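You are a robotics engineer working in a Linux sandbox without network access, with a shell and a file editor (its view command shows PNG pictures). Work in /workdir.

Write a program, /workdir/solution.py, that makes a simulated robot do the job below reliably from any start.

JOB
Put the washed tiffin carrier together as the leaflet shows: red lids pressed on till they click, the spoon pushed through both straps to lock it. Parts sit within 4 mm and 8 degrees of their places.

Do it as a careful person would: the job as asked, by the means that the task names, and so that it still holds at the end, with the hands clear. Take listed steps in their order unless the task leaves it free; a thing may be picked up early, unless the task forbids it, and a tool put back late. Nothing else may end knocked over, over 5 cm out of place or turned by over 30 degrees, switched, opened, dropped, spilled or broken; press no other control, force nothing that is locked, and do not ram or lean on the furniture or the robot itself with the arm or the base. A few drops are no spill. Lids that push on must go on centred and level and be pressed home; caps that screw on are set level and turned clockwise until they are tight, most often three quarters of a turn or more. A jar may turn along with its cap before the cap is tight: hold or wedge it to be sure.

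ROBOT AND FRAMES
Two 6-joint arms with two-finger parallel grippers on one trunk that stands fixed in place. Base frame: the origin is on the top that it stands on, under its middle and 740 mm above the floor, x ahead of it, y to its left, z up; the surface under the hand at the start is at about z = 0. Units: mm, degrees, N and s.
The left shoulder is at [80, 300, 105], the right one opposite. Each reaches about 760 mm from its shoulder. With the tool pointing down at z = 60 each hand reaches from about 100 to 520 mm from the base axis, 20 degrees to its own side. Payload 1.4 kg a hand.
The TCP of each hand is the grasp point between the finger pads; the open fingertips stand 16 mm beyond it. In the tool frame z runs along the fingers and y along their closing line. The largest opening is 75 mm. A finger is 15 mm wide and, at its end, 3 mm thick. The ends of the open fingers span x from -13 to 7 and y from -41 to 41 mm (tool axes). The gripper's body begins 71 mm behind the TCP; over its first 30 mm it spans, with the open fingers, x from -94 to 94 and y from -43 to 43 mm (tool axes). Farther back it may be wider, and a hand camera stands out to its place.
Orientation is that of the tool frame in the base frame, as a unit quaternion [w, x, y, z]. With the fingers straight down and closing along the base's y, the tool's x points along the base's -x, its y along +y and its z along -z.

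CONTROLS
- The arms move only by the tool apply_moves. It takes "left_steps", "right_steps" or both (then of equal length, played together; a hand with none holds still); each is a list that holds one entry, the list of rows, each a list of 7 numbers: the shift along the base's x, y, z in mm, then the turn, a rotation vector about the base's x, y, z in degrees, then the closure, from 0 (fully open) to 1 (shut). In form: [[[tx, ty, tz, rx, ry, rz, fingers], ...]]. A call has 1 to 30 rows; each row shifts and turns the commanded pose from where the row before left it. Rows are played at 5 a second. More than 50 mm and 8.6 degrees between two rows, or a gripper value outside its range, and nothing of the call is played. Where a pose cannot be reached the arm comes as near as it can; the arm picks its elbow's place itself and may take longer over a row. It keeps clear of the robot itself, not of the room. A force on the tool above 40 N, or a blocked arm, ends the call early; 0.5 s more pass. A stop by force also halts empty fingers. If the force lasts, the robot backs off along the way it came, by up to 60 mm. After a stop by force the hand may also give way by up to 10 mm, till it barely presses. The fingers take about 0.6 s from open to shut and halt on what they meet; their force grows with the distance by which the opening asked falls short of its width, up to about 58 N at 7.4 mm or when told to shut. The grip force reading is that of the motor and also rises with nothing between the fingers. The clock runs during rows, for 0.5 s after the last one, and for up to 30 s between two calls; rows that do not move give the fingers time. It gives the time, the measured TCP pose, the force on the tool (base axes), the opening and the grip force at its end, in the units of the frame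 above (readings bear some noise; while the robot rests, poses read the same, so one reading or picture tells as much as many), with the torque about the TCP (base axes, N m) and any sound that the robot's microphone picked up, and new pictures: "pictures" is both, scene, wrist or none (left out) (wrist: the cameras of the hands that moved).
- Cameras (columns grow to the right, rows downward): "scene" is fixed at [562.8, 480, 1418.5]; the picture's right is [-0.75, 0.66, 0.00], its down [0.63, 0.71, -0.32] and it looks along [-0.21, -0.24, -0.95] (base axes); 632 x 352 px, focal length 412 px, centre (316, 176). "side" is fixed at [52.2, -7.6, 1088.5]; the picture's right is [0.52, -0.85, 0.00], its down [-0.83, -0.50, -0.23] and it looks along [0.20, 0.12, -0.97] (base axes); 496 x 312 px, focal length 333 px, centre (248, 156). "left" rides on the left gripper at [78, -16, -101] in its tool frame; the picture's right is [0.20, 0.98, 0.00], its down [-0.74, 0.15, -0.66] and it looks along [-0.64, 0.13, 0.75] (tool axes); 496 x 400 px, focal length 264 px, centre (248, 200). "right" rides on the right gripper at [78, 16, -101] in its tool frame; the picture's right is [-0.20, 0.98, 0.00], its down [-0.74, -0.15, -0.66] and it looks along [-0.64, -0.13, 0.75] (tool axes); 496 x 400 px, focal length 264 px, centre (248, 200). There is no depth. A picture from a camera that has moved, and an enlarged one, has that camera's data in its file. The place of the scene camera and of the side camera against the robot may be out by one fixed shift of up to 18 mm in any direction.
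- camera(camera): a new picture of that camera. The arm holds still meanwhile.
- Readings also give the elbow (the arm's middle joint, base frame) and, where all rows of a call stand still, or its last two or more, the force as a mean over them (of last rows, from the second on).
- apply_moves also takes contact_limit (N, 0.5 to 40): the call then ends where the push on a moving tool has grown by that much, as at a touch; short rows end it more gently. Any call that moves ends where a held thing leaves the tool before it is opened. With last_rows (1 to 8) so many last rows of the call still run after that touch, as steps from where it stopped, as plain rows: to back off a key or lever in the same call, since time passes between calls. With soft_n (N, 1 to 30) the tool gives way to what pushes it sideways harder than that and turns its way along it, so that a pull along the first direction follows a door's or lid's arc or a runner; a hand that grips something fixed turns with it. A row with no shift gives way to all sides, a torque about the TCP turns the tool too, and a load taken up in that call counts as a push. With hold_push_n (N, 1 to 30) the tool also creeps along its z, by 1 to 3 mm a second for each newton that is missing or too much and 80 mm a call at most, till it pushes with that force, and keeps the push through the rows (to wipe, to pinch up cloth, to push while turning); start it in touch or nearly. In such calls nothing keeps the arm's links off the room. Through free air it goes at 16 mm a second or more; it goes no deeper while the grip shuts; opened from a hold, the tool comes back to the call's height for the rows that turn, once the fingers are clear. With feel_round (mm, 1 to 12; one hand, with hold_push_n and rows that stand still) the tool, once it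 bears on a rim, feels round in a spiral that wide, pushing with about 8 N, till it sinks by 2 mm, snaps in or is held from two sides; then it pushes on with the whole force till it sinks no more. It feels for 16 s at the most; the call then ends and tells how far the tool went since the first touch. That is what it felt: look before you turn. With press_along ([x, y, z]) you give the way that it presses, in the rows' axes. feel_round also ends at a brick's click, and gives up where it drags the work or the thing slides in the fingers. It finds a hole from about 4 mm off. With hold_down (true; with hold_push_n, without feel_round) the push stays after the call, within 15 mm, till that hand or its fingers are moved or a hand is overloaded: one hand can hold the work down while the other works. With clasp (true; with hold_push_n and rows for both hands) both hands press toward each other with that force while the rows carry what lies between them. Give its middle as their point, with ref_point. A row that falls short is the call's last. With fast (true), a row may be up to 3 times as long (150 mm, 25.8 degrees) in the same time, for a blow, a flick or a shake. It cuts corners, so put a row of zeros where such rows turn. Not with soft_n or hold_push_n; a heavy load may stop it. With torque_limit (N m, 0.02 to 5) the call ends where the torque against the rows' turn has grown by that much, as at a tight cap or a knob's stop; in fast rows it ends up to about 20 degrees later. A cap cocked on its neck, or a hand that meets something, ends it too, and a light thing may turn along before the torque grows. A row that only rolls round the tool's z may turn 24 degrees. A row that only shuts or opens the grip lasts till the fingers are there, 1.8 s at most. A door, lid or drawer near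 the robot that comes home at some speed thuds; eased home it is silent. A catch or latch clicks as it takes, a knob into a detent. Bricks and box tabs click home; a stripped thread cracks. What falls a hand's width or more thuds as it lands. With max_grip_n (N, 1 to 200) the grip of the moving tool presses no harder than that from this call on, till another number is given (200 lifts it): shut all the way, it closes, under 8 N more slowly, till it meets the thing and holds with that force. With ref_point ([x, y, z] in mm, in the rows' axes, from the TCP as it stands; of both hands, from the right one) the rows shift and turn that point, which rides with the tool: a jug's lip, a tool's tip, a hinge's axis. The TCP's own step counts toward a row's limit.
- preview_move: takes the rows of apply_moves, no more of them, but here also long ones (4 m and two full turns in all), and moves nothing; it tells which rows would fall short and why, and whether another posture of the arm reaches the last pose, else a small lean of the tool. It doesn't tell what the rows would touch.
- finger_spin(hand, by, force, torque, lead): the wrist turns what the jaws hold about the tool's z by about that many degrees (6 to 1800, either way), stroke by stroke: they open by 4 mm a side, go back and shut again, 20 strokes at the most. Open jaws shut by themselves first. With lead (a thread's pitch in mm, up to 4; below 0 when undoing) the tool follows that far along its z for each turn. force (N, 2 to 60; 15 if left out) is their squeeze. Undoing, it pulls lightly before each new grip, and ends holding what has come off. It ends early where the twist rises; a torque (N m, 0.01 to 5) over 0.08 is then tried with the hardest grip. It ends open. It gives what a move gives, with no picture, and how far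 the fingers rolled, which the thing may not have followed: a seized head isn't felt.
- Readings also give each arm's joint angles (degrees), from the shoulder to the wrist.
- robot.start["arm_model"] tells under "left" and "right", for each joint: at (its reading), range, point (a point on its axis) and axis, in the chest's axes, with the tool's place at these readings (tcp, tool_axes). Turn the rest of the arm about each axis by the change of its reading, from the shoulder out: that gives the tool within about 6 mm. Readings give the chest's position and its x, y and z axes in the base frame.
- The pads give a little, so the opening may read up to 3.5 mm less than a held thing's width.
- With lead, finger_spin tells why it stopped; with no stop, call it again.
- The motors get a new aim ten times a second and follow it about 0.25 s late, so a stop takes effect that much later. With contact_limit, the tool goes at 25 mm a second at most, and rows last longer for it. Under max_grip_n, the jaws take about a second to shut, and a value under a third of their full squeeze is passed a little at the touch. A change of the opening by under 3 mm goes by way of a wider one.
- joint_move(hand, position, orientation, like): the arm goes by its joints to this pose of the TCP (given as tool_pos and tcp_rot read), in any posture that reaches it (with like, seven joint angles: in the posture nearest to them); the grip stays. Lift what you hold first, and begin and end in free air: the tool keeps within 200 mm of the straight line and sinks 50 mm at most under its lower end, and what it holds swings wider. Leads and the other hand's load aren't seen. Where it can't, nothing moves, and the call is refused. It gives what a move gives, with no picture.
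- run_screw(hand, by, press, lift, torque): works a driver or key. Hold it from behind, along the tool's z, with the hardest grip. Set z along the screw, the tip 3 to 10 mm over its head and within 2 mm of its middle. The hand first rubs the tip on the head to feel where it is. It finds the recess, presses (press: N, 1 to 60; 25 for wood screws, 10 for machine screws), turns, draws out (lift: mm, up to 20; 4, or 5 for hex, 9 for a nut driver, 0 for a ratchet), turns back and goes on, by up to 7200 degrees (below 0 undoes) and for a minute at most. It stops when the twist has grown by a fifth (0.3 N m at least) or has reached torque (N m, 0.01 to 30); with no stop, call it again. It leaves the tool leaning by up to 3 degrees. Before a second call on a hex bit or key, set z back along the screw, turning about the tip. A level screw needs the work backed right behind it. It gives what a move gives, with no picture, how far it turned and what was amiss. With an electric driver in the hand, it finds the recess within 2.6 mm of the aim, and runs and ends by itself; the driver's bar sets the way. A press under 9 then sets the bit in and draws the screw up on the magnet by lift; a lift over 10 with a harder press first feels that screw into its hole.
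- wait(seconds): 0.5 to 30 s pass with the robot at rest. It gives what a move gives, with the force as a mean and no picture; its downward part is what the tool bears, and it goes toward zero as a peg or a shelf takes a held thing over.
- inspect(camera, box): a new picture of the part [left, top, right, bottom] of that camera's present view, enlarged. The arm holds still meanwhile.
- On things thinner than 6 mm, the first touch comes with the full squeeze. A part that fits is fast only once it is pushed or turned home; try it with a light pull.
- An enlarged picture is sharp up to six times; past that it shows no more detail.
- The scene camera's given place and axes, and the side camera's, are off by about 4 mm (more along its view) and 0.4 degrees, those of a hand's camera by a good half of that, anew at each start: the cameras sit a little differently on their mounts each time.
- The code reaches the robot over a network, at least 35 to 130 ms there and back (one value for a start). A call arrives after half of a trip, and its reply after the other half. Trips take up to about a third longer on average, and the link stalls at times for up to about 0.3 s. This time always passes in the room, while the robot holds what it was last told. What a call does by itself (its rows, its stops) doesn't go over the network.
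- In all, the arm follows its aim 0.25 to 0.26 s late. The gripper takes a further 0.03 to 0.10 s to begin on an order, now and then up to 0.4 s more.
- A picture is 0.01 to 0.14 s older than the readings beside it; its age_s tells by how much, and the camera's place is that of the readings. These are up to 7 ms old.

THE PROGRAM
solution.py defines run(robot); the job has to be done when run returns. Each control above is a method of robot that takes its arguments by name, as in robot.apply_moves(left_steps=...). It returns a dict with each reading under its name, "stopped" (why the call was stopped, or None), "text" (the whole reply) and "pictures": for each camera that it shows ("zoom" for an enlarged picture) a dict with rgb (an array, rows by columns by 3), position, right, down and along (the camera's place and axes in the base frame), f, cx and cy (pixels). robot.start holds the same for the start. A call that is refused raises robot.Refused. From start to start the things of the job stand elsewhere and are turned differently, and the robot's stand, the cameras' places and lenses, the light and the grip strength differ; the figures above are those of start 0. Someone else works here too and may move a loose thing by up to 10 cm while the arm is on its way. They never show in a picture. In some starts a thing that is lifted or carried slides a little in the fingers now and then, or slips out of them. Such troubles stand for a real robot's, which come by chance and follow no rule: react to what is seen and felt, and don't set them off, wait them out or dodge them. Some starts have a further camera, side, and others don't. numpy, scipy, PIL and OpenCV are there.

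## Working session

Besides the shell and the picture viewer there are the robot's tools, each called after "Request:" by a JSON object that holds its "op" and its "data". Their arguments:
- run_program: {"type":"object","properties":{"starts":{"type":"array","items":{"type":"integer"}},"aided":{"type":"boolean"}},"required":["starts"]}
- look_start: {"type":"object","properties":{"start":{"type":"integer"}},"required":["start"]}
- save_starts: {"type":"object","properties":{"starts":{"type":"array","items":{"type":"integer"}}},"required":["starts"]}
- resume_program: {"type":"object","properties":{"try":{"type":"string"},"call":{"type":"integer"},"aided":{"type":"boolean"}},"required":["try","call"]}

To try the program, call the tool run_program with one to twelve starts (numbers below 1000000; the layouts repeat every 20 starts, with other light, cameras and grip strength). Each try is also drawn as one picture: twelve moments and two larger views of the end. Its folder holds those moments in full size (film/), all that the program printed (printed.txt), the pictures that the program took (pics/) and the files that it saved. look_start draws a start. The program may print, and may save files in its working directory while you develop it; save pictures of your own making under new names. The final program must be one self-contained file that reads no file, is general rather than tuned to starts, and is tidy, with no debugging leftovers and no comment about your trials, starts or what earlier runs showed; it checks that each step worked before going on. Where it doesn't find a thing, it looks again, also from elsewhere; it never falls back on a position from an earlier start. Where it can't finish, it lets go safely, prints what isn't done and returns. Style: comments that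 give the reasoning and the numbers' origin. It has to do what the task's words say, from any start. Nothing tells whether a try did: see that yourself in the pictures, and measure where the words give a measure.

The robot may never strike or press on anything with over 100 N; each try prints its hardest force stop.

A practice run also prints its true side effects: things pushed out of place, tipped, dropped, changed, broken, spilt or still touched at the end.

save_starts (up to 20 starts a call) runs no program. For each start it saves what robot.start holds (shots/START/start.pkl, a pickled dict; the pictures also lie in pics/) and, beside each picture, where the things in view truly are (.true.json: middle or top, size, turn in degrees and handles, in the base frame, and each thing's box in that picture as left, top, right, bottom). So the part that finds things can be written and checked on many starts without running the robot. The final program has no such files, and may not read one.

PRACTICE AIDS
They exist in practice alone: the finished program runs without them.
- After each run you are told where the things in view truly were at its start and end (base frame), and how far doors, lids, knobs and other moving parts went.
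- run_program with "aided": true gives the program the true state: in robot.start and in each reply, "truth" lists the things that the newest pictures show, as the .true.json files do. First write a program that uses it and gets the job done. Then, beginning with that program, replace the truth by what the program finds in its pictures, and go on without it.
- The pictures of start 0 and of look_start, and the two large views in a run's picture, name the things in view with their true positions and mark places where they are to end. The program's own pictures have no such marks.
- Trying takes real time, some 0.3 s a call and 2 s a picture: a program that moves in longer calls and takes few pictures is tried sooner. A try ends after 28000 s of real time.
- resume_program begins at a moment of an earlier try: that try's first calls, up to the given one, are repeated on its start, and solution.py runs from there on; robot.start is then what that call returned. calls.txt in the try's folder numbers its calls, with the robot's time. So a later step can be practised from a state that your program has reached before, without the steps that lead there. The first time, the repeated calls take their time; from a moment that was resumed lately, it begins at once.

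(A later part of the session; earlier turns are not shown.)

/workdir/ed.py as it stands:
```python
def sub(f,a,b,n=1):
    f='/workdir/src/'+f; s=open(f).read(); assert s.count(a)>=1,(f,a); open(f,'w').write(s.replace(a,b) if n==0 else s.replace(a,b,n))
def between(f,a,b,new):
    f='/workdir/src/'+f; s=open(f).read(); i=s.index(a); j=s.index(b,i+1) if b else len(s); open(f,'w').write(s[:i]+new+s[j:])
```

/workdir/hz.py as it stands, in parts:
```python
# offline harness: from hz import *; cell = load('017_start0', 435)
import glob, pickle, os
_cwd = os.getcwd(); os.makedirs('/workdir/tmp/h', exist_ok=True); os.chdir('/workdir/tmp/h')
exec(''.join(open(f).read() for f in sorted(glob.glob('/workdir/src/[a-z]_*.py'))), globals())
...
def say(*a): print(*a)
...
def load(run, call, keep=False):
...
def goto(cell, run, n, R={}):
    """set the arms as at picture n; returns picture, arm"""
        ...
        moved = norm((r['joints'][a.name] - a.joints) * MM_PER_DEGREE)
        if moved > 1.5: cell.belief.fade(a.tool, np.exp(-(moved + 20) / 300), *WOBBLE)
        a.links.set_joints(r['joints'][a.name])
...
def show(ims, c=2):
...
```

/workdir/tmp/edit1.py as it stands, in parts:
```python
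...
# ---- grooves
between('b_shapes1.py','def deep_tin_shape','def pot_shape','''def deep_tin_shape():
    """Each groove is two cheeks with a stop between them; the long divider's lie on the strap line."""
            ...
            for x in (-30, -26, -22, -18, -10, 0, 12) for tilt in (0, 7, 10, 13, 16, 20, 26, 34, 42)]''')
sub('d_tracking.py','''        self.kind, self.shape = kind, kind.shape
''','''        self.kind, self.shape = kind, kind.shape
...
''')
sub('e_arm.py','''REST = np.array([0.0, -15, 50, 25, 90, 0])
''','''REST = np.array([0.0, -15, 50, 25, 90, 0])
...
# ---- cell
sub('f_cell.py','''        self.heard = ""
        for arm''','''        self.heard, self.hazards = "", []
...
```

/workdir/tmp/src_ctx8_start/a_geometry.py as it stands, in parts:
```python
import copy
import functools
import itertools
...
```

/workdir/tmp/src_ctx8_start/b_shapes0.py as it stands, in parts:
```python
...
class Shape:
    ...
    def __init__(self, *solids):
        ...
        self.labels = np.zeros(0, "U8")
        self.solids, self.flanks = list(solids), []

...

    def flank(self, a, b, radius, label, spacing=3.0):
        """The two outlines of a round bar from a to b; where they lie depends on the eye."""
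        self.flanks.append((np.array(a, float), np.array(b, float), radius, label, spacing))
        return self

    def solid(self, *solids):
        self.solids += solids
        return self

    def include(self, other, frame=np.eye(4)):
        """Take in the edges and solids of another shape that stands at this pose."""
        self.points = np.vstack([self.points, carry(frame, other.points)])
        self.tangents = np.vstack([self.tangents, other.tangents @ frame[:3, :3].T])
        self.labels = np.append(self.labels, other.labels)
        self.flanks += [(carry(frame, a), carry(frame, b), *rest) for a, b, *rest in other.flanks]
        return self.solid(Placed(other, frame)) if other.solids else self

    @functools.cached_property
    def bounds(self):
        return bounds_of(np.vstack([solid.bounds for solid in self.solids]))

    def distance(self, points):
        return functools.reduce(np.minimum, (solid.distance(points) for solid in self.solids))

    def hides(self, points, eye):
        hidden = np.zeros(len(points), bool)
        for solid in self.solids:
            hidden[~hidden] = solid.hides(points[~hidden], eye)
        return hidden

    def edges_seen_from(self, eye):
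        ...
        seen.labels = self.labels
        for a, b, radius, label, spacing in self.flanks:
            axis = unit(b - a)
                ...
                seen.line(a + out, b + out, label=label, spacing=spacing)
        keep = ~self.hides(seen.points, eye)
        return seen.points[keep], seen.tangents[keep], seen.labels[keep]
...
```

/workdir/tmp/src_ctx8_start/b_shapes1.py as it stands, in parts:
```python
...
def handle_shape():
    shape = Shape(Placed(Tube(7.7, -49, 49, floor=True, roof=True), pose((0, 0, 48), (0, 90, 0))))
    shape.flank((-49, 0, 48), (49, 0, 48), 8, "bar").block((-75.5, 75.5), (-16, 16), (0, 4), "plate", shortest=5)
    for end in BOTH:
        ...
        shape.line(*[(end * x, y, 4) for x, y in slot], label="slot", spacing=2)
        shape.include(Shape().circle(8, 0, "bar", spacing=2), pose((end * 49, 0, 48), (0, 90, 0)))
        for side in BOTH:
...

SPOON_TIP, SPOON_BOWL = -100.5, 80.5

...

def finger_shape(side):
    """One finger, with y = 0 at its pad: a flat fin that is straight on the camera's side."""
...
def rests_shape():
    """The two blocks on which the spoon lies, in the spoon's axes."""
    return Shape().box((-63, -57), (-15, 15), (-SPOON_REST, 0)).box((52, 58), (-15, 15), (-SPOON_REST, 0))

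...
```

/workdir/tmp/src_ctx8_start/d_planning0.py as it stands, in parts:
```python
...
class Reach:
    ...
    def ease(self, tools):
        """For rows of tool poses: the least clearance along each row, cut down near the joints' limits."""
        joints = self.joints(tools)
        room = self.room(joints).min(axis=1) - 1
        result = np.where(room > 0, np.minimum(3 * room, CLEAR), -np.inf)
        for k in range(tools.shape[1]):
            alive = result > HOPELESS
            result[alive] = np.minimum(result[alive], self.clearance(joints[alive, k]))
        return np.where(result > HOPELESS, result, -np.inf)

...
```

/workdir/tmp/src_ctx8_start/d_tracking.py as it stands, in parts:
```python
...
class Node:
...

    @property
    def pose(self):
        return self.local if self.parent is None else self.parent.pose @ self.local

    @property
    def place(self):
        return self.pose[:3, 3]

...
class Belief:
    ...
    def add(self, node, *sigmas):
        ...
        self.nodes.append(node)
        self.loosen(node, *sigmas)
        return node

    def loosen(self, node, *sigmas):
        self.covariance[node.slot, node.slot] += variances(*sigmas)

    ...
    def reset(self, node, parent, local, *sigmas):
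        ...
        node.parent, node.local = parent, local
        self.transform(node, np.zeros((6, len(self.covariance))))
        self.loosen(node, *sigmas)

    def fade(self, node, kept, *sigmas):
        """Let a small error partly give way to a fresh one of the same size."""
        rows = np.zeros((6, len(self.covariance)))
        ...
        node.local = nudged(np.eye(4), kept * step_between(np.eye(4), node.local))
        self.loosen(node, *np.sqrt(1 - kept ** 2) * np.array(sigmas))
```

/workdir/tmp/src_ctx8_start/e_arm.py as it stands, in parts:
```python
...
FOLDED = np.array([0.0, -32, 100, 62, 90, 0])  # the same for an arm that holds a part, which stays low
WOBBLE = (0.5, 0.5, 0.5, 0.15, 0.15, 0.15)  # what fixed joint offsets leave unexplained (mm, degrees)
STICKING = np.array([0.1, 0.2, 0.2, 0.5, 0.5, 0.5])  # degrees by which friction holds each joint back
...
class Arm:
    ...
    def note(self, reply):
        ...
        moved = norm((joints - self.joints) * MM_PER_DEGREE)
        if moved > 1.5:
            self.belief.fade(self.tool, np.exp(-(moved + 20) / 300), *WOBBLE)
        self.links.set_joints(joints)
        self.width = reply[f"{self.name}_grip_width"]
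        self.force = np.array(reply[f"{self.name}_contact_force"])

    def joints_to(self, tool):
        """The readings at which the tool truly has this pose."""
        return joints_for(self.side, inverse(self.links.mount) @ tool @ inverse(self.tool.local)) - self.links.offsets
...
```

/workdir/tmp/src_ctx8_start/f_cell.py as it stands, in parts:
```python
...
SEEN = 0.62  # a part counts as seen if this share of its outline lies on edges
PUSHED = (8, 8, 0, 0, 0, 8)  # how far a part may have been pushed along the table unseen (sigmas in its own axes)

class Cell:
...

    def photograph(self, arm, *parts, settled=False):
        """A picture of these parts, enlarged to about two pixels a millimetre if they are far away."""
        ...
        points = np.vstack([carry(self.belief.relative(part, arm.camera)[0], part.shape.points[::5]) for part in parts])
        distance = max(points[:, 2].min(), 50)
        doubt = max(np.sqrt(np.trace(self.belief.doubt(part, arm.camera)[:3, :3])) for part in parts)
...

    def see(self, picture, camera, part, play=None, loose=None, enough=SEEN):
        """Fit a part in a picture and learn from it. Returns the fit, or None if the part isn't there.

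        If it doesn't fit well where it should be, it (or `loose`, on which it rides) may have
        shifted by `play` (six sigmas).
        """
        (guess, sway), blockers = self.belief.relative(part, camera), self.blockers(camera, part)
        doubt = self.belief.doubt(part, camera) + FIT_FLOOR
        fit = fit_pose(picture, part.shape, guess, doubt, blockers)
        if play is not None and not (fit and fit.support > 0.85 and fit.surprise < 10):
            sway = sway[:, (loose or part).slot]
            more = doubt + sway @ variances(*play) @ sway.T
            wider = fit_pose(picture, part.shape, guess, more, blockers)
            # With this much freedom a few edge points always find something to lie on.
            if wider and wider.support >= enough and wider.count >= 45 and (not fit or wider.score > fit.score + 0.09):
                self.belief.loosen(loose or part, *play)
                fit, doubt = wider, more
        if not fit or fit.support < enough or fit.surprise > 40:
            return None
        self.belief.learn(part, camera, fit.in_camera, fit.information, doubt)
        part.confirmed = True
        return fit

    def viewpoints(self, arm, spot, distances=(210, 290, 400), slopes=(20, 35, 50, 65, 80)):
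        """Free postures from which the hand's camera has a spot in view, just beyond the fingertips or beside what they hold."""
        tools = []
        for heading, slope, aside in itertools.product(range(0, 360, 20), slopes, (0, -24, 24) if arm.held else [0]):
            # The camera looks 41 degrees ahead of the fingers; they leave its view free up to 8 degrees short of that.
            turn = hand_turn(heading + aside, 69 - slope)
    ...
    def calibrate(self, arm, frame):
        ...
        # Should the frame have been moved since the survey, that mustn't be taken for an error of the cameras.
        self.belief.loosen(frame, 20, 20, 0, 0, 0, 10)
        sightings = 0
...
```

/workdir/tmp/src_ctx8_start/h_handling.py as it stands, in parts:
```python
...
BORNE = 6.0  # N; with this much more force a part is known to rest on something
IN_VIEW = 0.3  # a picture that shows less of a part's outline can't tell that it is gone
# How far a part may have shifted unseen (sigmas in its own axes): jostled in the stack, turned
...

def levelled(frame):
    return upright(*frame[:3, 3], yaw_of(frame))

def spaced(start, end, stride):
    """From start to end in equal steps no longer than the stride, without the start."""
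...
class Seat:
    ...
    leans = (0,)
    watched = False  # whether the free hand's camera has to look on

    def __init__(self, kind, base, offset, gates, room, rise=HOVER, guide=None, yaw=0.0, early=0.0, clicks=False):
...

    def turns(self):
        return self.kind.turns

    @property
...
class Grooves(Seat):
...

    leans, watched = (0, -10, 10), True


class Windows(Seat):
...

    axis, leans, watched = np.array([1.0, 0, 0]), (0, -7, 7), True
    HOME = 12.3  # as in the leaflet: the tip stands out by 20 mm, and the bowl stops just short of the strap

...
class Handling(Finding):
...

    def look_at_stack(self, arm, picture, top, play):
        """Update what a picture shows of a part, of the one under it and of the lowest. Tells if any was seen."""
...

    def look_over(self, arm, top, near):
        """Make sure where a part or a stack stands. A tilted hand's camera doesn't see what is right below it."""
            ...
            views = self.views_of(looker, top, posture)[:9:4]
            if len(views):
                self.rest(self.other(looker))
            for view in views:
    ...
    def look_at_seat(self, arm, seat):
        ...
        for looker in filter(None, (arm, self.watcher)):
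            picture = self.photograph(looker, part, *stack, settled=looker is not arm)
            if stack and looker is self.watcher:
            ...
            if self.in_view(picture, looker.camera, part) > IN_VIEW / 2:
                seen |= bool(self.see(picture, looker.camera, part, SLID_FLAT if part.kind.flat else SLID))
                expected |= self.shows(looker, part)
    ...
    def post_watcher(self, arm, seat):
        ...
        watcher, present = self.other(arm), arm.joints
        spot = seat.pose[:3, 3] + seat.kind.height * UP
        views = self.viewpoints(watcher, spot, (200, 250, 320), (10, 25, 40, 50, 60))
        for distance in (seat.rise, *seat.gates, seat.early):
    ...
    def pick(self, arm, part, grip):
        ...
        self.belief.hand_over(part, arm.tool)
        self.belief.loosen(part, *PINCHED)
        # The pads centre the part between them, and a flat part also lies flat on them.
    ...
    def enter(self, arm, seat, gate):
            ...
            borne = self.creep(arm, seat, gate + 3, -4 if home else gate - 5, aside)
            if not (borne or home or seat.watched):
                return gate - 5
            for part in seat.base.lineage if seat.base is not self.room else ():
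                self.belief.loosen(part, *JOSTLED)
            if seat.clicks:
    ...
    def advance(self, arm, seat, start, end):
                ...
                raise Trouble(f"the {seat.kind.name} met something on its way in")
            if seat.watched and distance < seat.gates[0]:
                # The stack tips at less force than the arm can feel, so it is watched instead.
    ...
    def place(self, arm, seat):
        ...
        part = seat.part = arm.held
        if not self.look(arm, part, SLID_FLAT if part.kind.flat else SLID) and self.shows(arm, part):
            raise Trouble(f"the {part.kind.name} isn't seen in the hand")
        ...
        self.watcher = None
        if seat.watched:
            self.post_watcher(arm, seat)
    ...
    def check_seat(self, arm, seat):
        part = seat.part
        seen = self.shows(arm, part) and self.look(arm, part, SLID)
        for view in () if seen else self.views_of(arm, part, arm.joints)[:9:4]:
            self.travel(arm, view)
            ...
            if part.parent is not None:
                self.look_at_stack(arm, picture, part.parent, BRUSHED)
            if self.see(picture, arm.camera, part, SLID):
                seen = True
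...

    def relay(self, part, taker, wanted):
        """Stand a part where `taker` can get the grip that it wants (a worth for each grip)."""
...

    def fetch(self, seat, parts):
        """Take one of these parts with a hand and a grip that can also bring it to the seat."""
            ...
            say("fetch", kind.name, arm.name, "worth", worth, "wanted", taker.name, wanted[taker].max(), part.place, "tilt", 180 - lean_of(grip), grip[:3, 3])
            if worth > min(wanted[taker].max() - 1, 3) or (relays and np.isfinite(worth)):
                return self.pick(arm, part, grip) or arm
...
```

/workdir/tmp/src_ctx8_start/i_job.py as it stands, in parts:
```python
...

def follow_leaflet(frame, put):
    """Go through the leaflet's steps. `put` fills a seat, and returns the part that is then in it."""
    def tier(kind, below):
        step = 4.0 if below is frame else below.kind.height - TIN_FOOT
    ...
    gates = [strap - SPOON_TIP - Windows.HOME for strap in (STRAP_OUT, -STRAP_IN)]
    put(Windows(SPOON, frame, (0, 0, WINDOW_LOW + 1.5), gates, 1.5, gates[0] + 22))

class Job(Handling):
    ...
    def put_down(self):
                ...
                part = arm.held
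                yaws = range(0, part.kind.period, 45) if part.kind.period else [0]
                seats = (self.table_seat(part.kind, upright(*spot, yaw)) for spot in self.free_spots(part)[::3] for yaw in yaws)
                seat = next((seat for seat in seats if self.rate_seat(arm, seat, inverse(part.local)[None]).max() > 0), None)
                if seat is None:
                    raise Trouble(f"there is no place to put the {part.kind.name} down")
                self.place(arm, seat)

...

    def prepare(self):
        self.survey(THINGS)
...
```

```bash
cd /workdir && cat > tmp/p1.py <<'EOF'
import sys; sys.path.insert(0,'/workdir')
from ed import *
# shapes: outlines that depend on the eye
between('b_shapes0.py','    def flank(','    def solid(','''    def flank(self, a, b, radius, label, spacing=3.0):
        """The two outlines of a round bar from a to b; where they lie depends on the eye."""
        a, b = np.array(a, float), np.array(b, float)
        axis = unit(b - a)

        def draw(shape, eye):
            toward = (eye - a) - axis * ((eye - a) @ axis)
            share = radius / max(norm(toward), 1.01 * radius)
            for side in (-1, 1):
                out = radius * (share * unit(toward) + side * np.sqrt(1 - share ** 2) * np.cross(axis, unit(toward)))
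                shape.line(a + out, b + out, label=label, spacing=spacing)

        self.contours.append(draw)
        return self

    def oval(self, middle, radii, label):
        """The outline of an ellipsoid: a ball's, stretched by the three radii."""
        angle = np.linspace(0, 2 * np.pi, 37)[:, None]

        def draw(shape, eye):
            eye = (eye - middle) / radii
            u, v = np.linalg.svd([eye])[2][1:]
            ring = eye / (eye @ eye) + np.sqrt(max(1 - 1 / (eye @ eye), 0.01)) * (np.cos(angle) * u + np.sin(angle) * v)
            shape.line(*(middle + ring * radii), label=label)

        self.contours.append(draw)
        return self

''')
sub('b_shapes0.py','self.solids, self.flanks = list(solids), []','self.solids, self.contours = list(solids), []')
sub('b_shapes0.py',"        self.flanks += [(carry(frame, a), carry(frame, b), *rest) for a, b, *rest in other.flanks]\n","")
sub('b_shapes0.py','"""Take in the edges and solids of another shape that stands at this pose."""','"""Take in the fixed edges and the solids of another shape that stands at this pose."""')
between('b_shapes0.py','        for a, b, radius, label, spacing in self.flanks:','        keep = ~self.hides','''        for draw in self.contours:
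            draw(seen, eye)
''')
between('b_shapes1.py','SPOON_TIP, SPOON_BOWL =','def finger_shape','''SPOON_TIP, SPOON_BOWL, SHAFT = -100.5, 80.5, 2.4  # along the spoon; the shaft's thickness


def spoon_shape():
    """The spoon's x runs along the middle of its shaft, from the tip to the bowl."""
    shape, edge = Shape(), [(SPOON_TIP, 0), (SPOON_TIP, 2), (-96.5, 4.5), (15, 4.5), (61, 3)]
    for side, face in itertools.product(BOTH, BOTH):
        shape.line(*[(x, side * y, face * SHAFT / 2) for x, y in edge], label="shaft")
    shape.solid(Hull([(x, side * y, face * SHAFT / 2) for x, y in edge for side in BOTH for face in BOTH], -0.15))
    middle, radii = np.array([SPOON_BOWL, 0, 0]), np.array([20, 13.5, 3])
    return shape.oval(middle, radii, "bowl").solid(Hull(middle + radii * unit(corners(*[(-2, -1, 1, 2)] * 3))))


''')
sub('b_shapes1.py','''    return Shape().box((-63, -57), (-15, 15), (-SPOON_REST, 0)).box((52, 58), (-15, 15), (-SPOON_REST, 0))''','''    zs = (-SPOON_REST, -SHAFT / 2)
    return Shape().box((-63, -57), (-15, 15), zs).box((52, 58), (-15, 15), zs)''')
sub('b_shapes1.py','Tube(7.7, -49, 49,','Tube(7.7, -46, 46,'); sub('b_shapes1.py','shape.flank((-49, 0, 48), (49, 0, 48), 8, "bar")','shape.flank((-46, 0, 48), (46, 0, 48), 8, "bar")'); sub('b_shapes1.py','pose((end * 49, 0, 48)','pose((end * 46, 0, 48)')
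# covariances instead of sigmas
sub('d_tracking.py','''        self.loosen(node, *sigmas)
        return node

    def loosen(self, node, *sigmas):
        self.covariance[node.slot, node.slot] += variances(*sigmas)''','''        self.loosen(node, variances(*sigmas))
        return node

    def loosen(self, node, covariance):
        self.covariance[node.slot, node.slot] += covariance''')
sub('d_tracking.py','''        self.transform(node, np.zeros((6, len(self.covariance))))
        self.loosen(node, *sigmas)''','''        self.transform(node, np.zeros((6, len(self.covariance))))
        self.loosen(node, variances(*sigmas))''')
sub('d_tracking.py','def fade(self, node, kept, *sigmas):\n        """Let a small error partly give way to a fresh one of the same size."""','def fade(self, node, kept, sigmas):\n        """Let a small error partly give way to a fresh one of this size."""')
sub('d_tracking.py','self.loosen(node, *np.sqrt(1 - kept ** 2) * np.array(sigmas))','self.loosen(node, (1 - kept ** 2) * variances(*sigmas))')
sub('e_arm.py','WOBBLE = (0.5, 0.5, 0.5, 0.15, 0.15, 0.15)  #','WOBBLE = np.array([0.6, 0.6, 0.6, 0.2, 0.2, 0.2])  #')
sub('e_arm.py','''        if moved > 1.5:
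            self.belief.fade(self.tool, np.exp(-(moved + 20) / 300), *WOBBLE)
        self.links.set_joints(joints)
''','''        self.links.set_joints(joints)
        if moved > 1.5:
            # The offsets are learnt with the fingers pointing down, and hold less well far from that.
            tilt = 180 - lean_of(self.links.pose)
            self.belief.fade(self.tool, np.exp(-(moved + 20) / 300), WOBBLE * np.interp(tilt, (35, 60), (1, 3.5)))
''')
sub('f_cell.py','PUSHED = (8, 8, 0, 0, 0, 8)  # how far a part may have been pushed along the table unseen (sigmas in its own axes)','''IN_VIEW = 0.3  # a picture that shows less of a part's outline can't tell that it has moved
PUSHED = variances(8, 8, 0, 0, 0, 8)  # how far a part may have been pushed along the table unseen''')
sub('f_cell.py','self.belief.loosen(frame, 20, 20, 0, 0, 0, 10)','self.belief.loosen(frame, variances(20, 20, 0, 0, 0, 10))')
between('f_cell.py','    def photograph(','        distance = max(','''    def photograph(self, arm, *parts, settled=False, focus=None):
        """A picture of these parts, or of what is near a focus, enlarged to about two pixels a millimetre."""
        if not settled:
            self.pause()
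        lens, size = self.lenses[arm.name], np.array(self.lenses[arm.name].rgb.shape[1::-1])
        points = np.vstack([carry(part.pose, part.shape.points[::5]) for part in parts])
        if focus is not None:
            points = np.vstack([focus, points[norm(points - focus) < 125]])
        points = carry(inverse(arm.camera.pose), points)
''')
between('f_cell.py','    def see(self','    def viewpoints','''    def see(self, picture, camera, part, play=None, loose=None, enough=SEEN):
        """Fit a part in a picture and learn from it. Returns the fit, or None if the part isn't there.

        If it doesn't fit well where it should be, it (or `loose`, on which it rides) may have
        shifted by `play`, a covariance in that one's axes.
        """
        def holds(fit, support):
            return bool(fit) and fit.support >= support and fit.surprise < 30

        (guess, sway), blockers = self.belief.relative(part, camera), self.blockers(camera, part)
        doubt = self.belief.doubt(part, camera) + FIT_FLOOR
        fit = fit_pose(picture, part.shape, guess, doubt, blockers)
        if play is not None and not (holds(fit, 0.85) and fit.surprise < 10) and self.in_view(picture, camera, part) > IN_VIEW:
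            sway = sway[:, (loose or part).slot]
            more = doubt + sway @ play @ sway.T
            wider = fit_pose(picture, part.shape, guess, more, blockers)
            # With this much freedom an outline always finds more to lie on, so it has to fit clearly better.
            to_beat = fit.score + (0.15 if holds(fit, enough) else 0.09) if fit else 0.0
            if holds(wider, enough + 0.03) and wider.count >= 45 and wider.score > to_beat:
                self.belief.loosen(loose or part, play)
                fit, doubt = wider, more
        if not holds(fit, enough):
            return None
        self.belief.learn(part, camera, fit.in_camera, fit.information, doubt)
        part.confirmed = True
        return fit

''')
sub('d_planning0.py','''        """For rows of tool poses: the least clearance along each row, cut down near the joints' limits."""
        joints = self.joints(tools)
        room = self.room(joints).min(axis=1) - 1
        result = np.where(room > 0, np.minimum(3 * room, CLEAR), -np.inf)
''','''        """For rows of tool poses: the least clearance along each row, cut down near the joints' limits.

        An elbow that is nearly straight has to swing far for a small step, which makes the hand unsteady.
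        """
        joints = self.joints(tools)
        room, bend = self.room(joints).min(axis=1) - 1, joints[..., 2].min(axis=1) - JOINT_LOW[2]
        result = np.where(room > 0, np.minimum(np.minimum(3 * room, bend / 2.5), CLEAR), -np.inf)
''')
h='h_handling.py'
between(h,'IN_VIEW = 0.3','def levelled','''# How far a part may have shifted unseen: in its own axes, in the stack or as it was let go ...
JOSTLED, BRUSHED = variances(0.4, 0.4, 0, 0, 0, 0.4), variances(4, 4, 0, 0, 0, 4)
ASKEW = variances(4, 4, 4, 7, 7, 7)
# ... and in the tool's axes, as the pads closed on it or as it slid between them.
PINCHED, SLID = variances(1.5, 1.5, 0.5, 1, 1.5, 3), variances(4, 0.5, 4, 1.5, 7, 3)


''')
sub(h,'''def spaced(''','''def in_hand(play, part):
    """A play that is given in the tool's axes, in those of the held part."""
    return passed_down(part.local) @ play @ passed_down(part.local).T


def spaced(''')
sub(h,'''    watched = False  # whether the free hand's camera has to look on
''','''    focus = None  # the spot that the free hand's camera has to watch, if any
''')
sub(h,'''    leans, watched = (0, -10, 10), True
''','''    leans = (0, -10, 10)

    @property
    def focus(self):
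        return self.pose[:3, 3] + DIVIDER_HEIGHT * UP
''')
sub(h,'''    axis, leans, watched = np.array([1.0, 0, 0]), (0, -7, 7), True
''','''    axis, leans = np.array([1.0, 0, 0]), (0, -7, 7)
''')
sub(h,'''    def turns(self):
        return FRAME.turns
''','''    @property
    def focus(self):
        return carry(self.pose @ self.way[0], (35, 0, 0))

    def turns(self):
        return FRAME.turns
''')
between(h,'    def look_at_stack(','    def look_over(','''    def look_at_stack(self, arm, picture, base, play, but=None):
        """Update what a picture shows of a stack's top, and of a part in it. Tells if any of that was seen.

        What shows most is asked first whether the stack has shifted. The frame is asked last, since
        any upright lines pass for its straps.
        """
        footing, seen = base.footing, False
        tops = sorted((part for part in self.parts if part.kind.radius and part.rides_on(footing) and part is not but),
                      key=lambda part: -part.place[2])[:3]
        shares = {part: self.in_view(picture, arm.camera, part) for part in (*tops, *base.lineage[:2], footing)}
        for part in sorted(shares, key=lambda part: (part is footing, -shares[part] * len(part.shape.points))):
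            play = None if seen and part is footing else play
            if shares[part] > IN_VIEW / 2 and self.see(picture, arm.camera, part, play, footing, SEEN - 0.1 * seen):
                seen, play = True, None if part.kind.period else play
        return seen

''')
sub(h,'picture = self.photograph(looker, part, *stack, settled=looker is not arm)','picture = self.photograph(looker, part, *stack, settled=looker is not arm, focus=seat.focus)')
sub(h,'part, SLID_FLAT if part.kind.flat else SLID))','part, in_hand(SLID, part)))')
sub(h,'if not self.look(arm, part, SLID_FLAT if part.kind.flat else SLID) and','if not self.look(arm, part, in_hand(SLID, part)) and')
sub(h,'''        spot = seat.pose[:3, 3] + seat.kind.height * UP
        views = self.viewpoints(watcher, spot, (200, 250, 320), (10, 25, 40, 50, 60))''','''        views = self.viewpoints(watcher, seat.focus, (200, 250, 320, 400), (10, 25, 40, 50, 60))''')
sub(h,'''        if len(views):
            self.watcher''','''        if worths.max(initial=0) > 0.25:
            self.watcher''')
sub(h,'self.belief.loosen(part, *PINCHED)','self.belief.loosen(part, in_hand(PINCHED, part))')
sub(h,'self.belief.loosen(part, *JOSTLED)','self.belief.loosen(part, JOSTLED)')
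sub(h,'if not (borne or home or seat.watched):','if not (borne or home or seat.focus is not None):')
sub(h,'if seat.watched and distance < seat.gates[0]:','if seat.focus is not None and distance < seat.gates[0]:')
sub(h,'if seat.watched:','if seat.focus is not None:')
sub(h,'self.look(arm, part, SLID)\n','self.look(arm, part, ASKEW)\n')
sub(h,'''self.look_at_stack(arm, picture, part.parent, BRUSHED)
            if self.see(picture, arm.camera, part, SLID):''','''self.look_at_stack(arm, picture, part.parent, BRUSHED, but=part)
            if self.see(picture, arm.camera, part, ASKEW):''')
sub(h,'if worth > min(wanted[taker].max() - 1, 3) or','if worth > min(wanted[taker].max() - 1, 3 if seat.room > 1 else 6) or')
sub('i_job.py','(0, 0, WINDOW_LOW + 1.5)','(0, 0, (WINDOW_LOW + WINDOW_HIGH) / 2)')
EOF
python3 tmp/p1.py && sed -i 's/cell.belief.fade(a.tool, np.exp(-(moved + 20) \/ 300), \*WOBBLE)/a.links.set_joints(r["joints"][a.name]); cell.belief.fade(a.tool, np.exp(-(moved + 20) \/ 300), WOBBLE * np.interp(180 - lean_of(a.links.pose), (35, 60), (1, 3.5)))/' hz.py && cat > tmp/t2.py <<'EOF'
from hz import *
os.chdir('/workdir/tmp/h')
run='020_start0'; cell=load(run,1256,True); fr,ha,li,sp=(part_of(cell,k) for k in (FRAME,HANDLE,KNOB_LID,SPOON))
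cell.belief.loosen(sp,variances(1,1,1,.5,.5,.5))
ims=[]
for n in (1258,1261,1265,1266,1271,1272):
    p,arm=goto(cell,run,n); print(n,arm.name,arm.joints.round(), 180-lean_of(arm.tool.pose))
    if n not in (1261,1266,1272): cell.see(p,arm.camera,sp,in_hand(SLID,sp))
    if n>1258: cell.look_at_stack(arm,p,fr,BRUSHED)
    if n in (1266,1272): cell.see(p,arm.camera,sp,in_hand(SLID,sp))
    print('wobble',step_between(np.eye(4),arm.tool.local), 'tip in frame', carry(inverse(fr.pose)@sp.pose,(SPOON_TIP,0,0)), rotation_vector(inverse(fr.pose)@sp.pose))
    if n==1272: ims.append(draw(cell,p,arm,(fr,ha,sp,li),(0,0,350,170),4.5))
    if n==1271: ims.append(draw(cell,p,arm,(fr,ha,sp,li),(190,110,340,320),4.5,.7))
show(ims,1)
EOF
PYTHONPATH=. python3 tmp/t2.py 2>&1 | cut -c1-170
```

```text
Traceback (most recent call last):
  File "/workdir/tmp/t2.py", line 1, in <module>
    from hz import *
  File "/workdir/hz.py", line 4, in <module>
    exec(''.join(open(f).read() for f in sorted(glob.glob('/workdir/src/[a-z]_*.py'))), globals())
    ~~~~^^^^^^^^^^^^^^^^^^^^^^^^^^^^^^^^^^^^^^^^^^^^^^^^^^^^^^^^^^^^^^^^^^^^^^^^^^^^^^^^^^^^^^^^^^
  File "<string>", line 5, in <module>
ModuleNotFoundError: No module named 'cv2'
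```

```bash
cd /workdir && echo $PYTHONPATH; PYTHONPATH=.:$PYTHONPATH python3 tmp/t2.py 2>&1 | cut -c1-170
```

```text
1258 right [ 27. -23. 131.  57.  66. -58.] 26.012047988394272
  see 1258 spoon: OK 0.65/1/188 0.73/3/188 [-0.5  0.1  1.   0.  -0.3 -0.1] sd [2.  1.8 1.3]
wobble [ 0.08  0.12  0.05 -0.02  0.02 -0.01] tip in frame [-138.91  114.36   75.91] [  0.69   0.31 179.53]
1261 right [ 27.  -7.  94.  76.  42. -68.] 48.25415155661807
  see 1261 handle: OK 0.70/3/272 0.68/3/276 [-1.2 -2.9  0.4 -0.1 -0.4 -0.5] sd [1.7 2.4 2.4]
  see 1261 knobbed lid: OK 0.64/1/179 [-0.4 -0.4  0.1  0.2  0.   0. ] sd [1.1 1.2 0.6]
  see 1261 frame: OK 0.88/5/375 [-0.7  1.4 -0.1  0.3  0.   0.2] sd [1.2 0.7 0.3]
wobble [-1.7   0.27  0.69 -0.26  0.38 -0.29] tip in frame [-64.17 122.83 281.52] [  31.02    3.09 -163.69]
1265 right [ 24.   6.  85.  75.  64. -61.] 27.35424957091294
  see 1265 spoon: OK 0.78/4/188 0.76/1/188 [-1.1  0.1  0.1  0.2  0.4 -0. ] sd [1.5 0.2 0.6]
  see 1265 handle: OK 0.84/5/176 0.83/3/178 [ 0.3 -1.6 -1.6 -0.1  0.2 -0.3] sd [1. 1. 1.]
  see 1265 knobbed lid: NO 0.39/1/47 [-0.3  0.1  0.4  0.1  0.   0. ] sd [0.6 0.7 0.4]
  see 1265 frame: OK 0.64/3/305 [-0.2  1.1  0.1  0.2  0.  -0. ] sd [0.7 0.7 0.4]
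wobble [-1.01  0.37  0.09 -0.07 -0.01 -0.41] tip in frame [-89.67   4.67 174.93] [   2.4     0.09 -179.19]
1266 left [ 29. -48. 126.  50.  98.   3.] 59.556638931382054
  see 1266 handle: OK 0.84/6/347 0.85/6/345 [-0.1  0.1 -4.   0.1 -1.5 -0.5] sd [2.7 2.4 2.5]
  see 1266 knobbed lid: OK 0.80/4/195 [ 1.6  0.4  0.3  0.1 -0.4 -0.1] sd [1.3 0.9 0.4]
  see 1266 frame: OK 0.69/1/194 [-0.6 -0.2 -0.1  0.   0.1 -0.4] sd [0.7 1.3 0.3]
  see 1266 spoon: OK 0.74/13/175 0.77/12/173 [-0.5  0.8 -0.6 -1.5 -0.8  0. ] sd [1.5 1.2 0.8]
wobble [-1.51  0.04 -3.46 -0.1  -0.33 -1.32] tip in frame [-89.07   4.24 172.99] [   1.26    2.32 -179.3 ]
1271 right [ 35.  -7.  99.  58.  78. -46.] 29.690517142704294
  see 1271 spoon: OK 0.72/1/187 0.82/0/187 [ 0.2  0.1 -0.1  0.2  0.  -0. ] sd [1.  0.2 0.4]
  see 1271 knobbed lid: NO 0.49/2/57 [-1.2 -0.6  0.4 -0.  -0.   0.2] sd [0.9 0.9 1. ]
  see 1271 frame: OK 0.78/11/183 0.80/4/55 [ 2.4  0.6  2.9  0.1 -0.5  0.2] sd [0.9 1.2 1. ]
wobble [ 0.17  0.27  0.39  0.05  0.49 -0.24] tip in frame [-72.51  -6.8  174.99] [  2.13  19.39 171.46]
1272 left [ 29. -48. 126.  49.  98.   3.] 59.79614558544273
  see 1272 handle: OK 0.85/1/351 [ 0.1  0.1 -0.2 -0.  -0.1 -0. ] sd [0.3 0.7 0.2]
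  see 1272 knobbed lid: OK 0.75/1/199 [-0.   0.1 -0.   0.  -0.1 -0. ] sd [0.7 0.3 0.2]
  see 1272 frame: OK 0.69/0/194 [-0.1 -0.2 -0.1  0.   0.1 -0.1] sd [0.4 0.9 0.2]
  see 1272 spoon: OK 0.83/12/161 0.80/7/159 [ 0.8  0.7  1.4 -0.7 -0.1  0.1] sd [1.1 0.8 0.6]
wobble [-1.61 -0.08 -3.53 -0.22 -0.28 -1.29] tip in frame [-73.45  -6.75 176.03] [  2.18  18.43 171.6 ]
```

View /workdir/tmp/a.png

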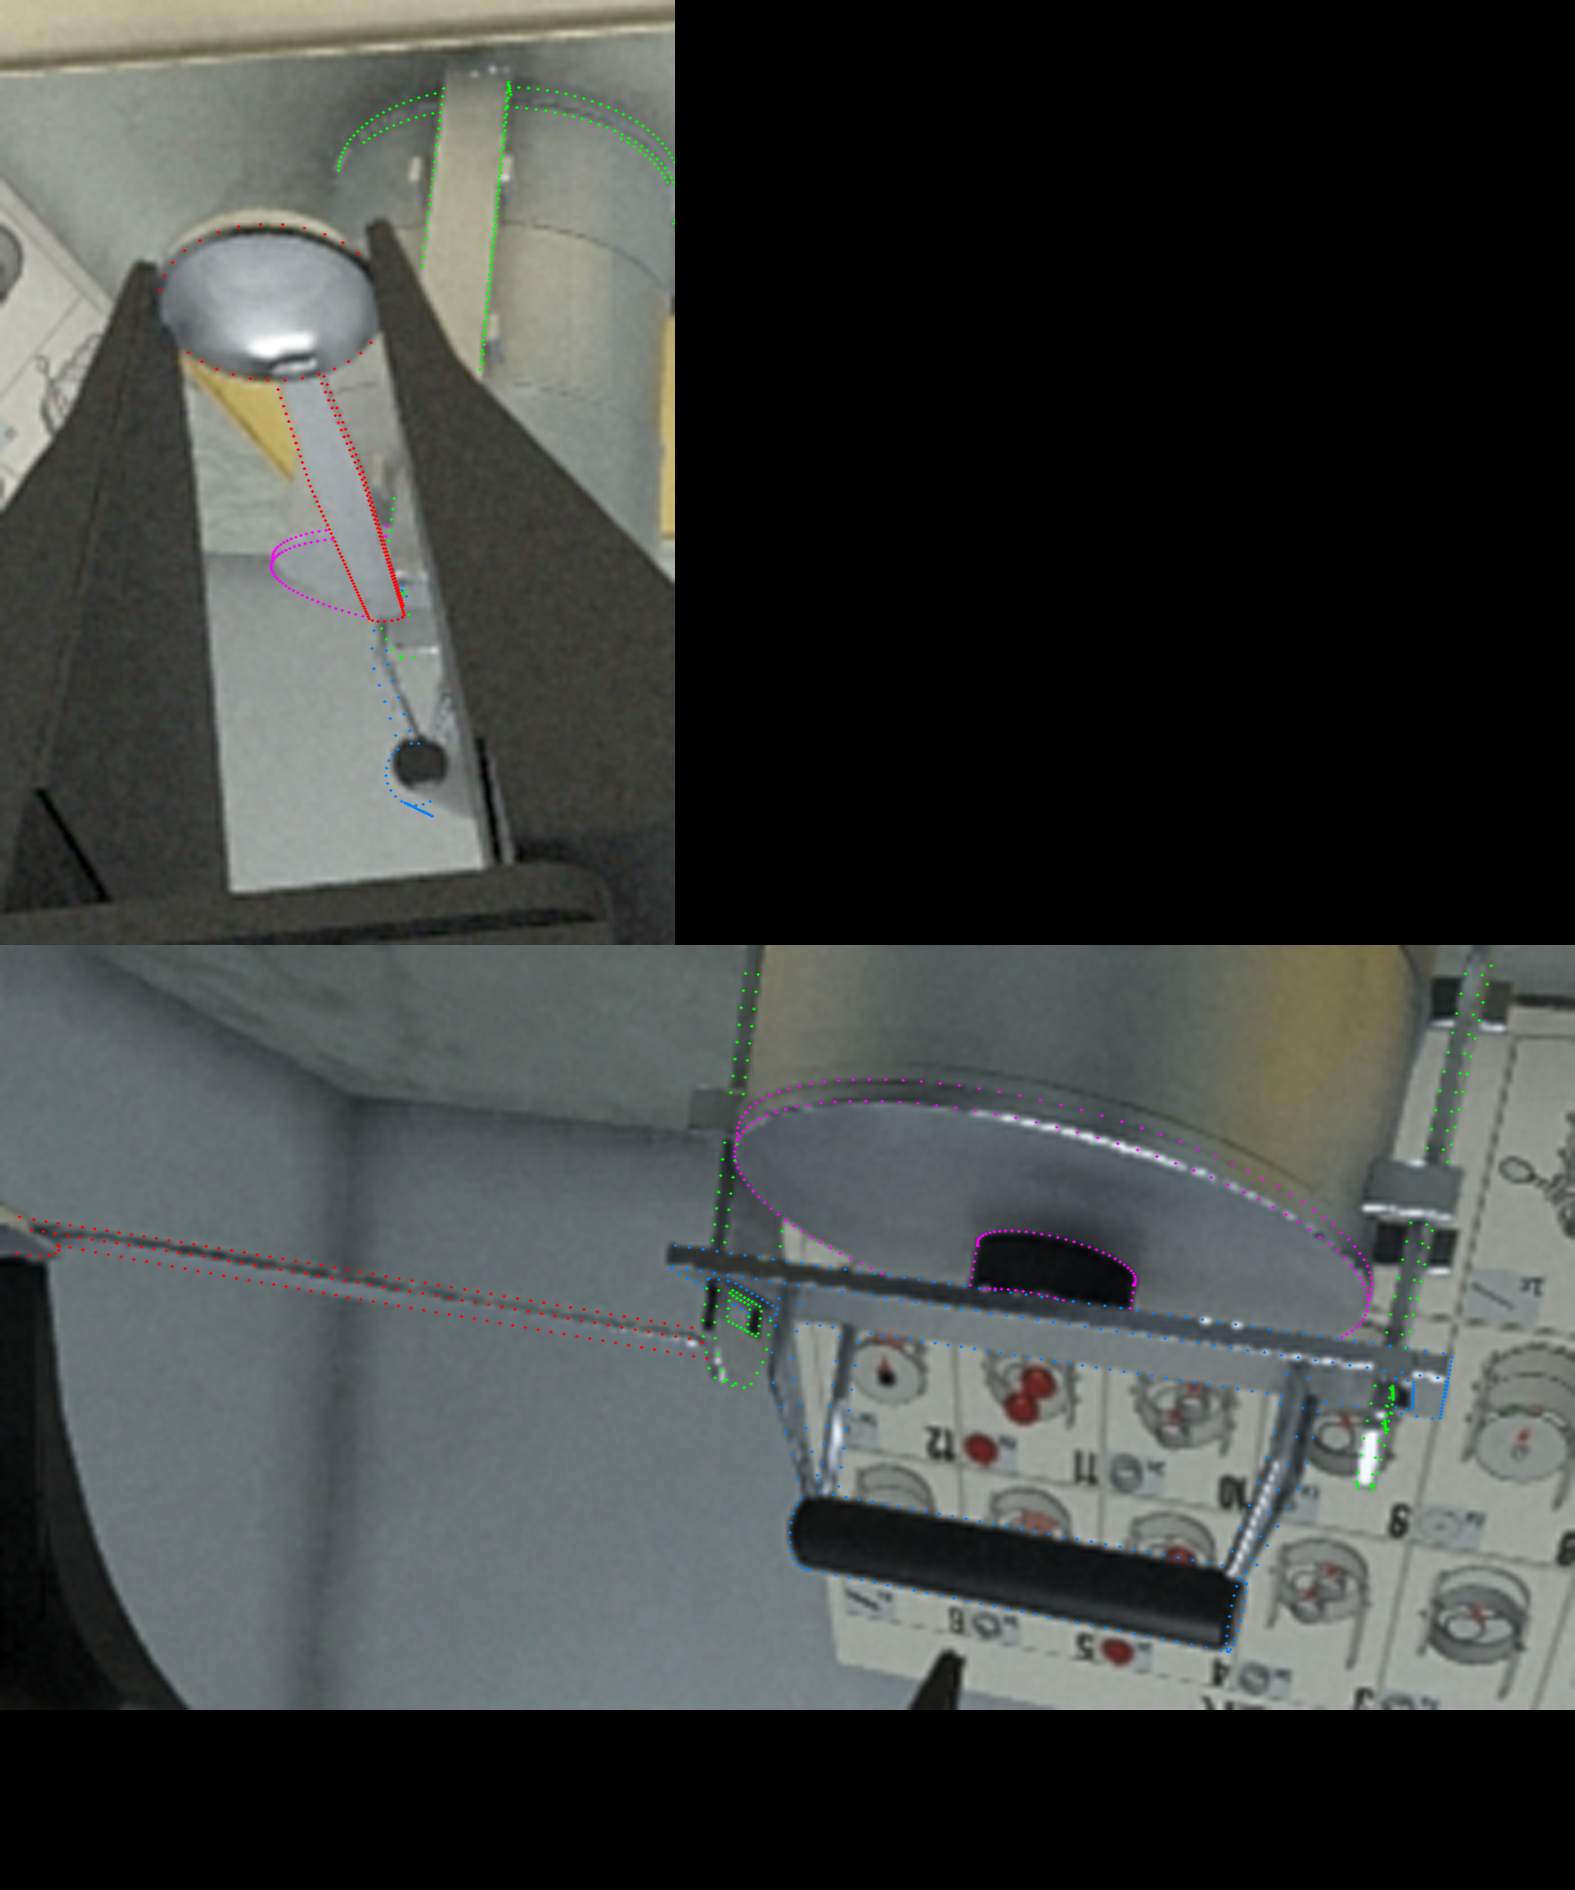

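```bash
cd /workdir && cat > tmp/p2.py <<'EOF'
import sys; sys.path.insert(0,'/workdir')
from ed import *
h='h_handling.py'
between(h,'    def relay(','    def fetch(','''    def move_aside(self, part, loss_at):
        """Stand a part elsewhere on the table; `loss_at` tells how much a place leaves to be wished (0 or less)."""
        kind, best = part.kind, (-np.inf,)
        picks = {arm: self.rate_pick(arm, part) for arm in self.arms}
        yaws = range(0, kind.period, 30) if kind.period else [0]
        for count, (spot, yaw) in enumerate(itertools.product(self.free_spots(part)[::2], yaws)):
            at = upright(*spot, yaw)
            loss = loss_at(at)
            for arm in self.arms if loss > -3 else ():
                eases = np.minimum(self.rate_pick(arm, part, at).max(axis=0), picks[arm].max(axis=0))
                worths = np.minimum(eases, AMPLE) - kind.costs + loss
                if worths.max() > best[0]:
                    best = (worths.max(), arm, int(np.argmax(worths)), at)
            if best[0] > AMPLE - 2 - count / 10:
                break
        if len(best) == 1:
            raise Trouble(f"no hand can take the {kind.name}")
        _, arm, grip, at = best
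        say("move", kind.name, arm.name, best[0], at[:3, 3], yaw_of(at), count)
        self.pick(arm, part, kind.turns[np.argmax(picks[arm][:, grip])] @ kind.grips[grip])
        self.place(arm, self.table_seat(kind, at))

    def relay(self, part, taker, wanted):
        """Stand a part where `taker` can get the grip that it wants (a worth for each grip)."""
        def loss_at(place):
            return (np.minimum(self.rate_pick(taker, part, place).max(axis=0) - AMPLE, 0) + wanted).max() - wanted.max()

        self.move_aside(part, loss_at)

''')
j='i_job.py'
between(j,'                yaws = range(0, part.kind.period, 45)','                seat = next(','''                yaws = range(0, part.kind.period, 45) if part.kind.period else [0]
                places = [upright(*spot, yaw) for spot in self.free_spots(part)[::3] for yaw in yaws]
                if part.kind is SPOON:  # the fingers reach below it, so it goes back onto its rests
                    places = [rests.pose for rests in self.parts if rests.kind is RESTS]
                seats = (self.table_seat(part.kind, place) for place in places)
''')
between(j,'    def prepare(',None,'''    def rehearse(self, place):
        """The ease of the hardest step, if the frame stood at this place on a table that is otherwise bare."""
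        def put(seat):
            if seat.focus is not None or seat.kind is HANDLE:
                eases.append(max((self.rate_seat(arm, seat, seat.kind.grips).max(axis=0) - seat.kind.costs).max() for arm in self.arms))
            self.parts.append(Part(seat.kind, seat.base, inverse(seat.base.pose) @ seat.pose @ seat.on_way(seat.way, 0)))
            return self.parts[-1]

        real, self.parts, eases = self.parts, [Part(FRAME, None, place)], []
        follow_leaflet(self.parts[0], put)
        self.parts = real
        say("rehearse", place[:3, 3], round(yaw_of(place)), np.array(eases))
        return min(eases)

    def site_frame(self):
        """Leave the frame where it stands, unless a later step would be out of reach there."""
        self.put_down()
        frame = self.known(FRAME)[0]
        if self.rehearse(frame.pose) < WORKABLE:
            self.move_aside(frame, lambda place: min(self.rehearse(place) - WORKABLE - 3, 0))
        return frame

    def prepare(self):
        self.survey(THINGS)
        for arm in self.arms:
            self.persist(self.learn_arm, arm)
        return self.persist(self.site_frame)

    def assemble(self, frame):
        follow_leaflet(frame, self.put)
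        for arm in self.arms:
            self.rest(arm)

    def give_up(self):
        """Leave the hands empty and clear, as far as that can be done."""
        for step in (self.clear_hands, self.put_down, *[functools.partial(self.rest, arm) for arm in self.arms]):
            with contextlib.suppress(Trouble):
                step()
''')
sub(j,'''

def follow_leaflet''','''WORKABLE = 1.5  # the least ease (mm of clearance beyond the hand's balls) that a step should have


def follow_leaflet''')
sub('a_geometry.py','import copy\n','import contextlib\nimport copy\n')
EOF
python3 tmp/p2.py && cat > tmp/sites.py <<'EOF'
from hz import *
import sys, time
cell=load('017_start0',435)
def full(cell, place):
    keep=cell.parts; out=[]
    fr=Part(FRAME,None,place); cell.parts=[fr]
    def put(seat):
        W=[(cell.rate_seat(a,seat,seat.kind.grips)-seat.kind.costs) for a in cell.arms]; e=[w.max() for w in W]
        p=Part(seat.kind,seat.base,inverse(seat.base.pose)@seat.pose@seat.on_way(seat.way,0))
        s=''
        if seat.focus is not None:
            k=int(np.argmax(e)); arm=cell.arms[k]; way,g=np.unravel_index(W[k].argmax(),W[k].shape)
            if np.isfinite(e[k]):
                q=part_of_keep(keep,seat.kind); q.parent=arm.tool; q.local=inverse(seat.kind.grips[g]); seat.part=q; seat.way=seat.ways[way]; arm.held=q; cell.parts.append(q)
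                import hz; log=[]; hz.say=lambda *a: log.append(a); cell.travel=lambda *a: None
                cell.post_watcher(arm,seat); s=f'(w{log[0][1]}:{log[0][2]:.1f} t{180-lean_of(seat.kind.grips[g]):.0f})'; arm.held=None; cell.parts.remove(q)
        if seat.kind not in (POT,POT_LID): out.append((seat.kind.name,e,s))
        cell.parts.append(p); return p
    follow_leaflet(fr,put); cell.parts=keep
    return out
def part_of_keep(keep,kind): return next(p for p in keep if p.kind is kind)
room0=cell.trays[0].local.copy(), cell.trays[1].local.copy()
L=(('A',(350,150,-90),0),('8',(315,132,-91),0),('14',(337,147,-93),0),('B',(300,0,-90),1),('B7',(282,1,-89),1),('3',(229,152,3),0),('5',(304,150,-5),0),('12',(392,146,0),0))
if len(sys.argv)>1: L=eval(sys.argv[1])
for name,f,sh in L:
    for t,l in zip(cell.trays,room0): t.local=shifted(l,np.array((-50,-150,0))*sh)
    t=time.time(); o=full(cell,upright(f[0],f[1],0,f[2]))
    print(name,f,' '.join(f"{n[:4]}:{e[0]:.0f}/{e[1]:.0f}{s}".replace('-inf','x') for n,e,s in o), round(time.time()-t))
EOF
python3 tmp/sites.py
```

```text
A (350, 150, -90) two-:11/9 deep:11/7 long:0/x(w20:0.4 t16) shor:10/2(w15:0.3 t20) flat:4/4 two-:12/9 knob:11/11 hand:x/9 spoo:x/10(w8:1.3 t34) 2
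8 (315, 132, -91) two-:11/10 deep:11/10 long:0/-2(w17:0.4 t16) shor:10/4(w12:0.3 t20) flat:4/4 two-:12/10 knob:11/11 hand:-2/11 spoo:x/10(w7:1.3 t34) 2
14 (337, 147, -93) two-:11/10 deep:11/9 long:0/x(w18:0.4 t16) shor:10/2(w13:0.3 t20) flat:4/4 two-:12/10 knob:11/11 hand:x/11 spoo:x/10(w7:1.3 t34) 2
B (300, 0, -90) two-:11/11 deep:11/11 long:0/0(w13:0.4 t16) shor:10/10(w6:0.2 t20) flat:4/4 two-:12/12 knob:11/12 hand:11/12 spoo:x/7(w12:1.3 t18) 2
B7 (282, 1, -89) two-:11/11 deep:11/11 long:0/0(w11:0.4 t16) shor:10/10(w6:0.2 t20) flat:4/4 two-:12/12 knob:11/12 hand:12/12 spoo:x/6(w10:0.9 t10) 2
3 (229, 152, 3) two-:7/10 deep:11/10 long:0/x(w11:0.5 t16) shor:10/9(w13:0.3 t20) flat:4/4 two-:12/11 knob:11/11 hand:11/x spoo:0/x(w10:1.4 t26) 2
5 (304, 150, -5) two-:11/10 deep:11/10 long:0/x(w14:0.4 t16) shor:9/8(w20:0.5 t26) flat:4/4 two-:12/10 knob:11/11 hand:12/x spoo:x/x 2
12 (392, 146, 0) two-:11/3 deep:11/-1 long:0/x(w16:0.3 t16) shor:7/4(w24:0.5 t26) flat:4/4 two-:12/3 knob:11/9 hand:12/x spoo:0/x(w11:1.3 t26) 2
```

```bash
cd /workdir && ./lg.sh 020 435 900 | grep "watch\|PUT\|enter\|TROUBLE\|after\|fetch\|relay" | head -50; python3 - <<'EOF'
from ed import *
j='i_job.py'
sub(j,'''                eases.append(max((self.rate_seat(arm, seat, seat.kind.grips).max(axis=0) - seat.kind.costs).max() for arm in self.arms))
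''','''                ease = max((self.rate_seat(arm, seat, seat.kind.grips) - seat.kind.costs).max() for arm in self.arms)
                eases.append(ease + AMPLE * (seat.kind is LONG_DIVIDER))  # that one passes close by a strap anywhere
''')
sub(j,'WORKABLE = 1.5 ','WORKABLE = 4.0 ')
EOF
```

```text
436 PUT long divider cpu 1
436 fetch long divider right worth -5.58 wanted left 0.11 [495.01 -172.65 4.] tilt 26.0 [-13.95 0. 35.45]
436 relay long divider right 7.96 [170. 120. 0.] 0.0 0
471 enter 3 0 True [-1.87 0.47 0.36 0.13]
477 after True [0.88 2.99 5.34 0.31]
477 fetch long divider left worth 0.35 wanted left 0.12 [170.41 117.68 0.88] tilt 15.99 [-20.48 0. 35.31]
502 watch 17 0.62
524 enter 26.0 0 False [20.49 0.37 0.6 0.05]
535 after True [0.18 0.34 0.12 0.02]
535 PUT short divider cpu 15
535 fetch short divider right worth 3.92 wanted left 6.85 [443.74 -178.8 4.] tilt 34.0 [-27.03 0. 35.18]
559 watch 1 0.04
587 enter 28.0 0 False [38.43 4.46 2.37 0.13]
607 enter 28.0 1 False [20.48 5.36 2.58 0.07]
624 enter 28.0 2 False [28.82 3.25 3.68 0.15]
628 TROUBLE the right arm can't reach that far
634 TROUBLE the short divider sits badly in the hand
655 enter 3 0 True [-1.05 0.79 0.8 0.22]
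661 after True [-0.08 0.9 0.14 0.17]
661 fetch short divider left worth 7.03 wanted left 6.85 [149.59 99.78 -0.08] tilt 15.99 [-24.48 0. 35.31]
683 watch 12 0.52
705 enter 28.0 0 False [23.05 1.14 0.81 0.09]
726 enter 14.0 0 False [8.01 0.31 0.81 0.03]
736 after True [-0.04 0.06 0.4 0.47]
736 PUT flat lid cpu 52
736 fetch flat lid left worth 4.10 wanted left 4.19 [466.9 -25.02 3.89] tilt 30.0 [-3.64 2.65 21.86]
783 enter 3 0 True [0.36 1.45 0.47 0.]
789 after True [0.13 0.65 0.23 0.]
789 PUT two-well tin cpu 59
789 fetch two-well tin left worth 7.30 wanted left 8.0 [290.37 331.49 4.04] tilt 35.99 [-40.08 43.21 48.06]
850 enter 6 0 False [-0.14 2.59 0.3 0.3]
856 after True [0.04 0.56 0.14 0.7]
856 PUT pot cpu 64
856 fetch pot left worth 3.38 wanted left 3.17 [110.64 -106.9 0.] tilt 38.0 [5.06 2.25 32.92]
896 enter 3 0 True [0.27 1.27 0.6 0.]
```

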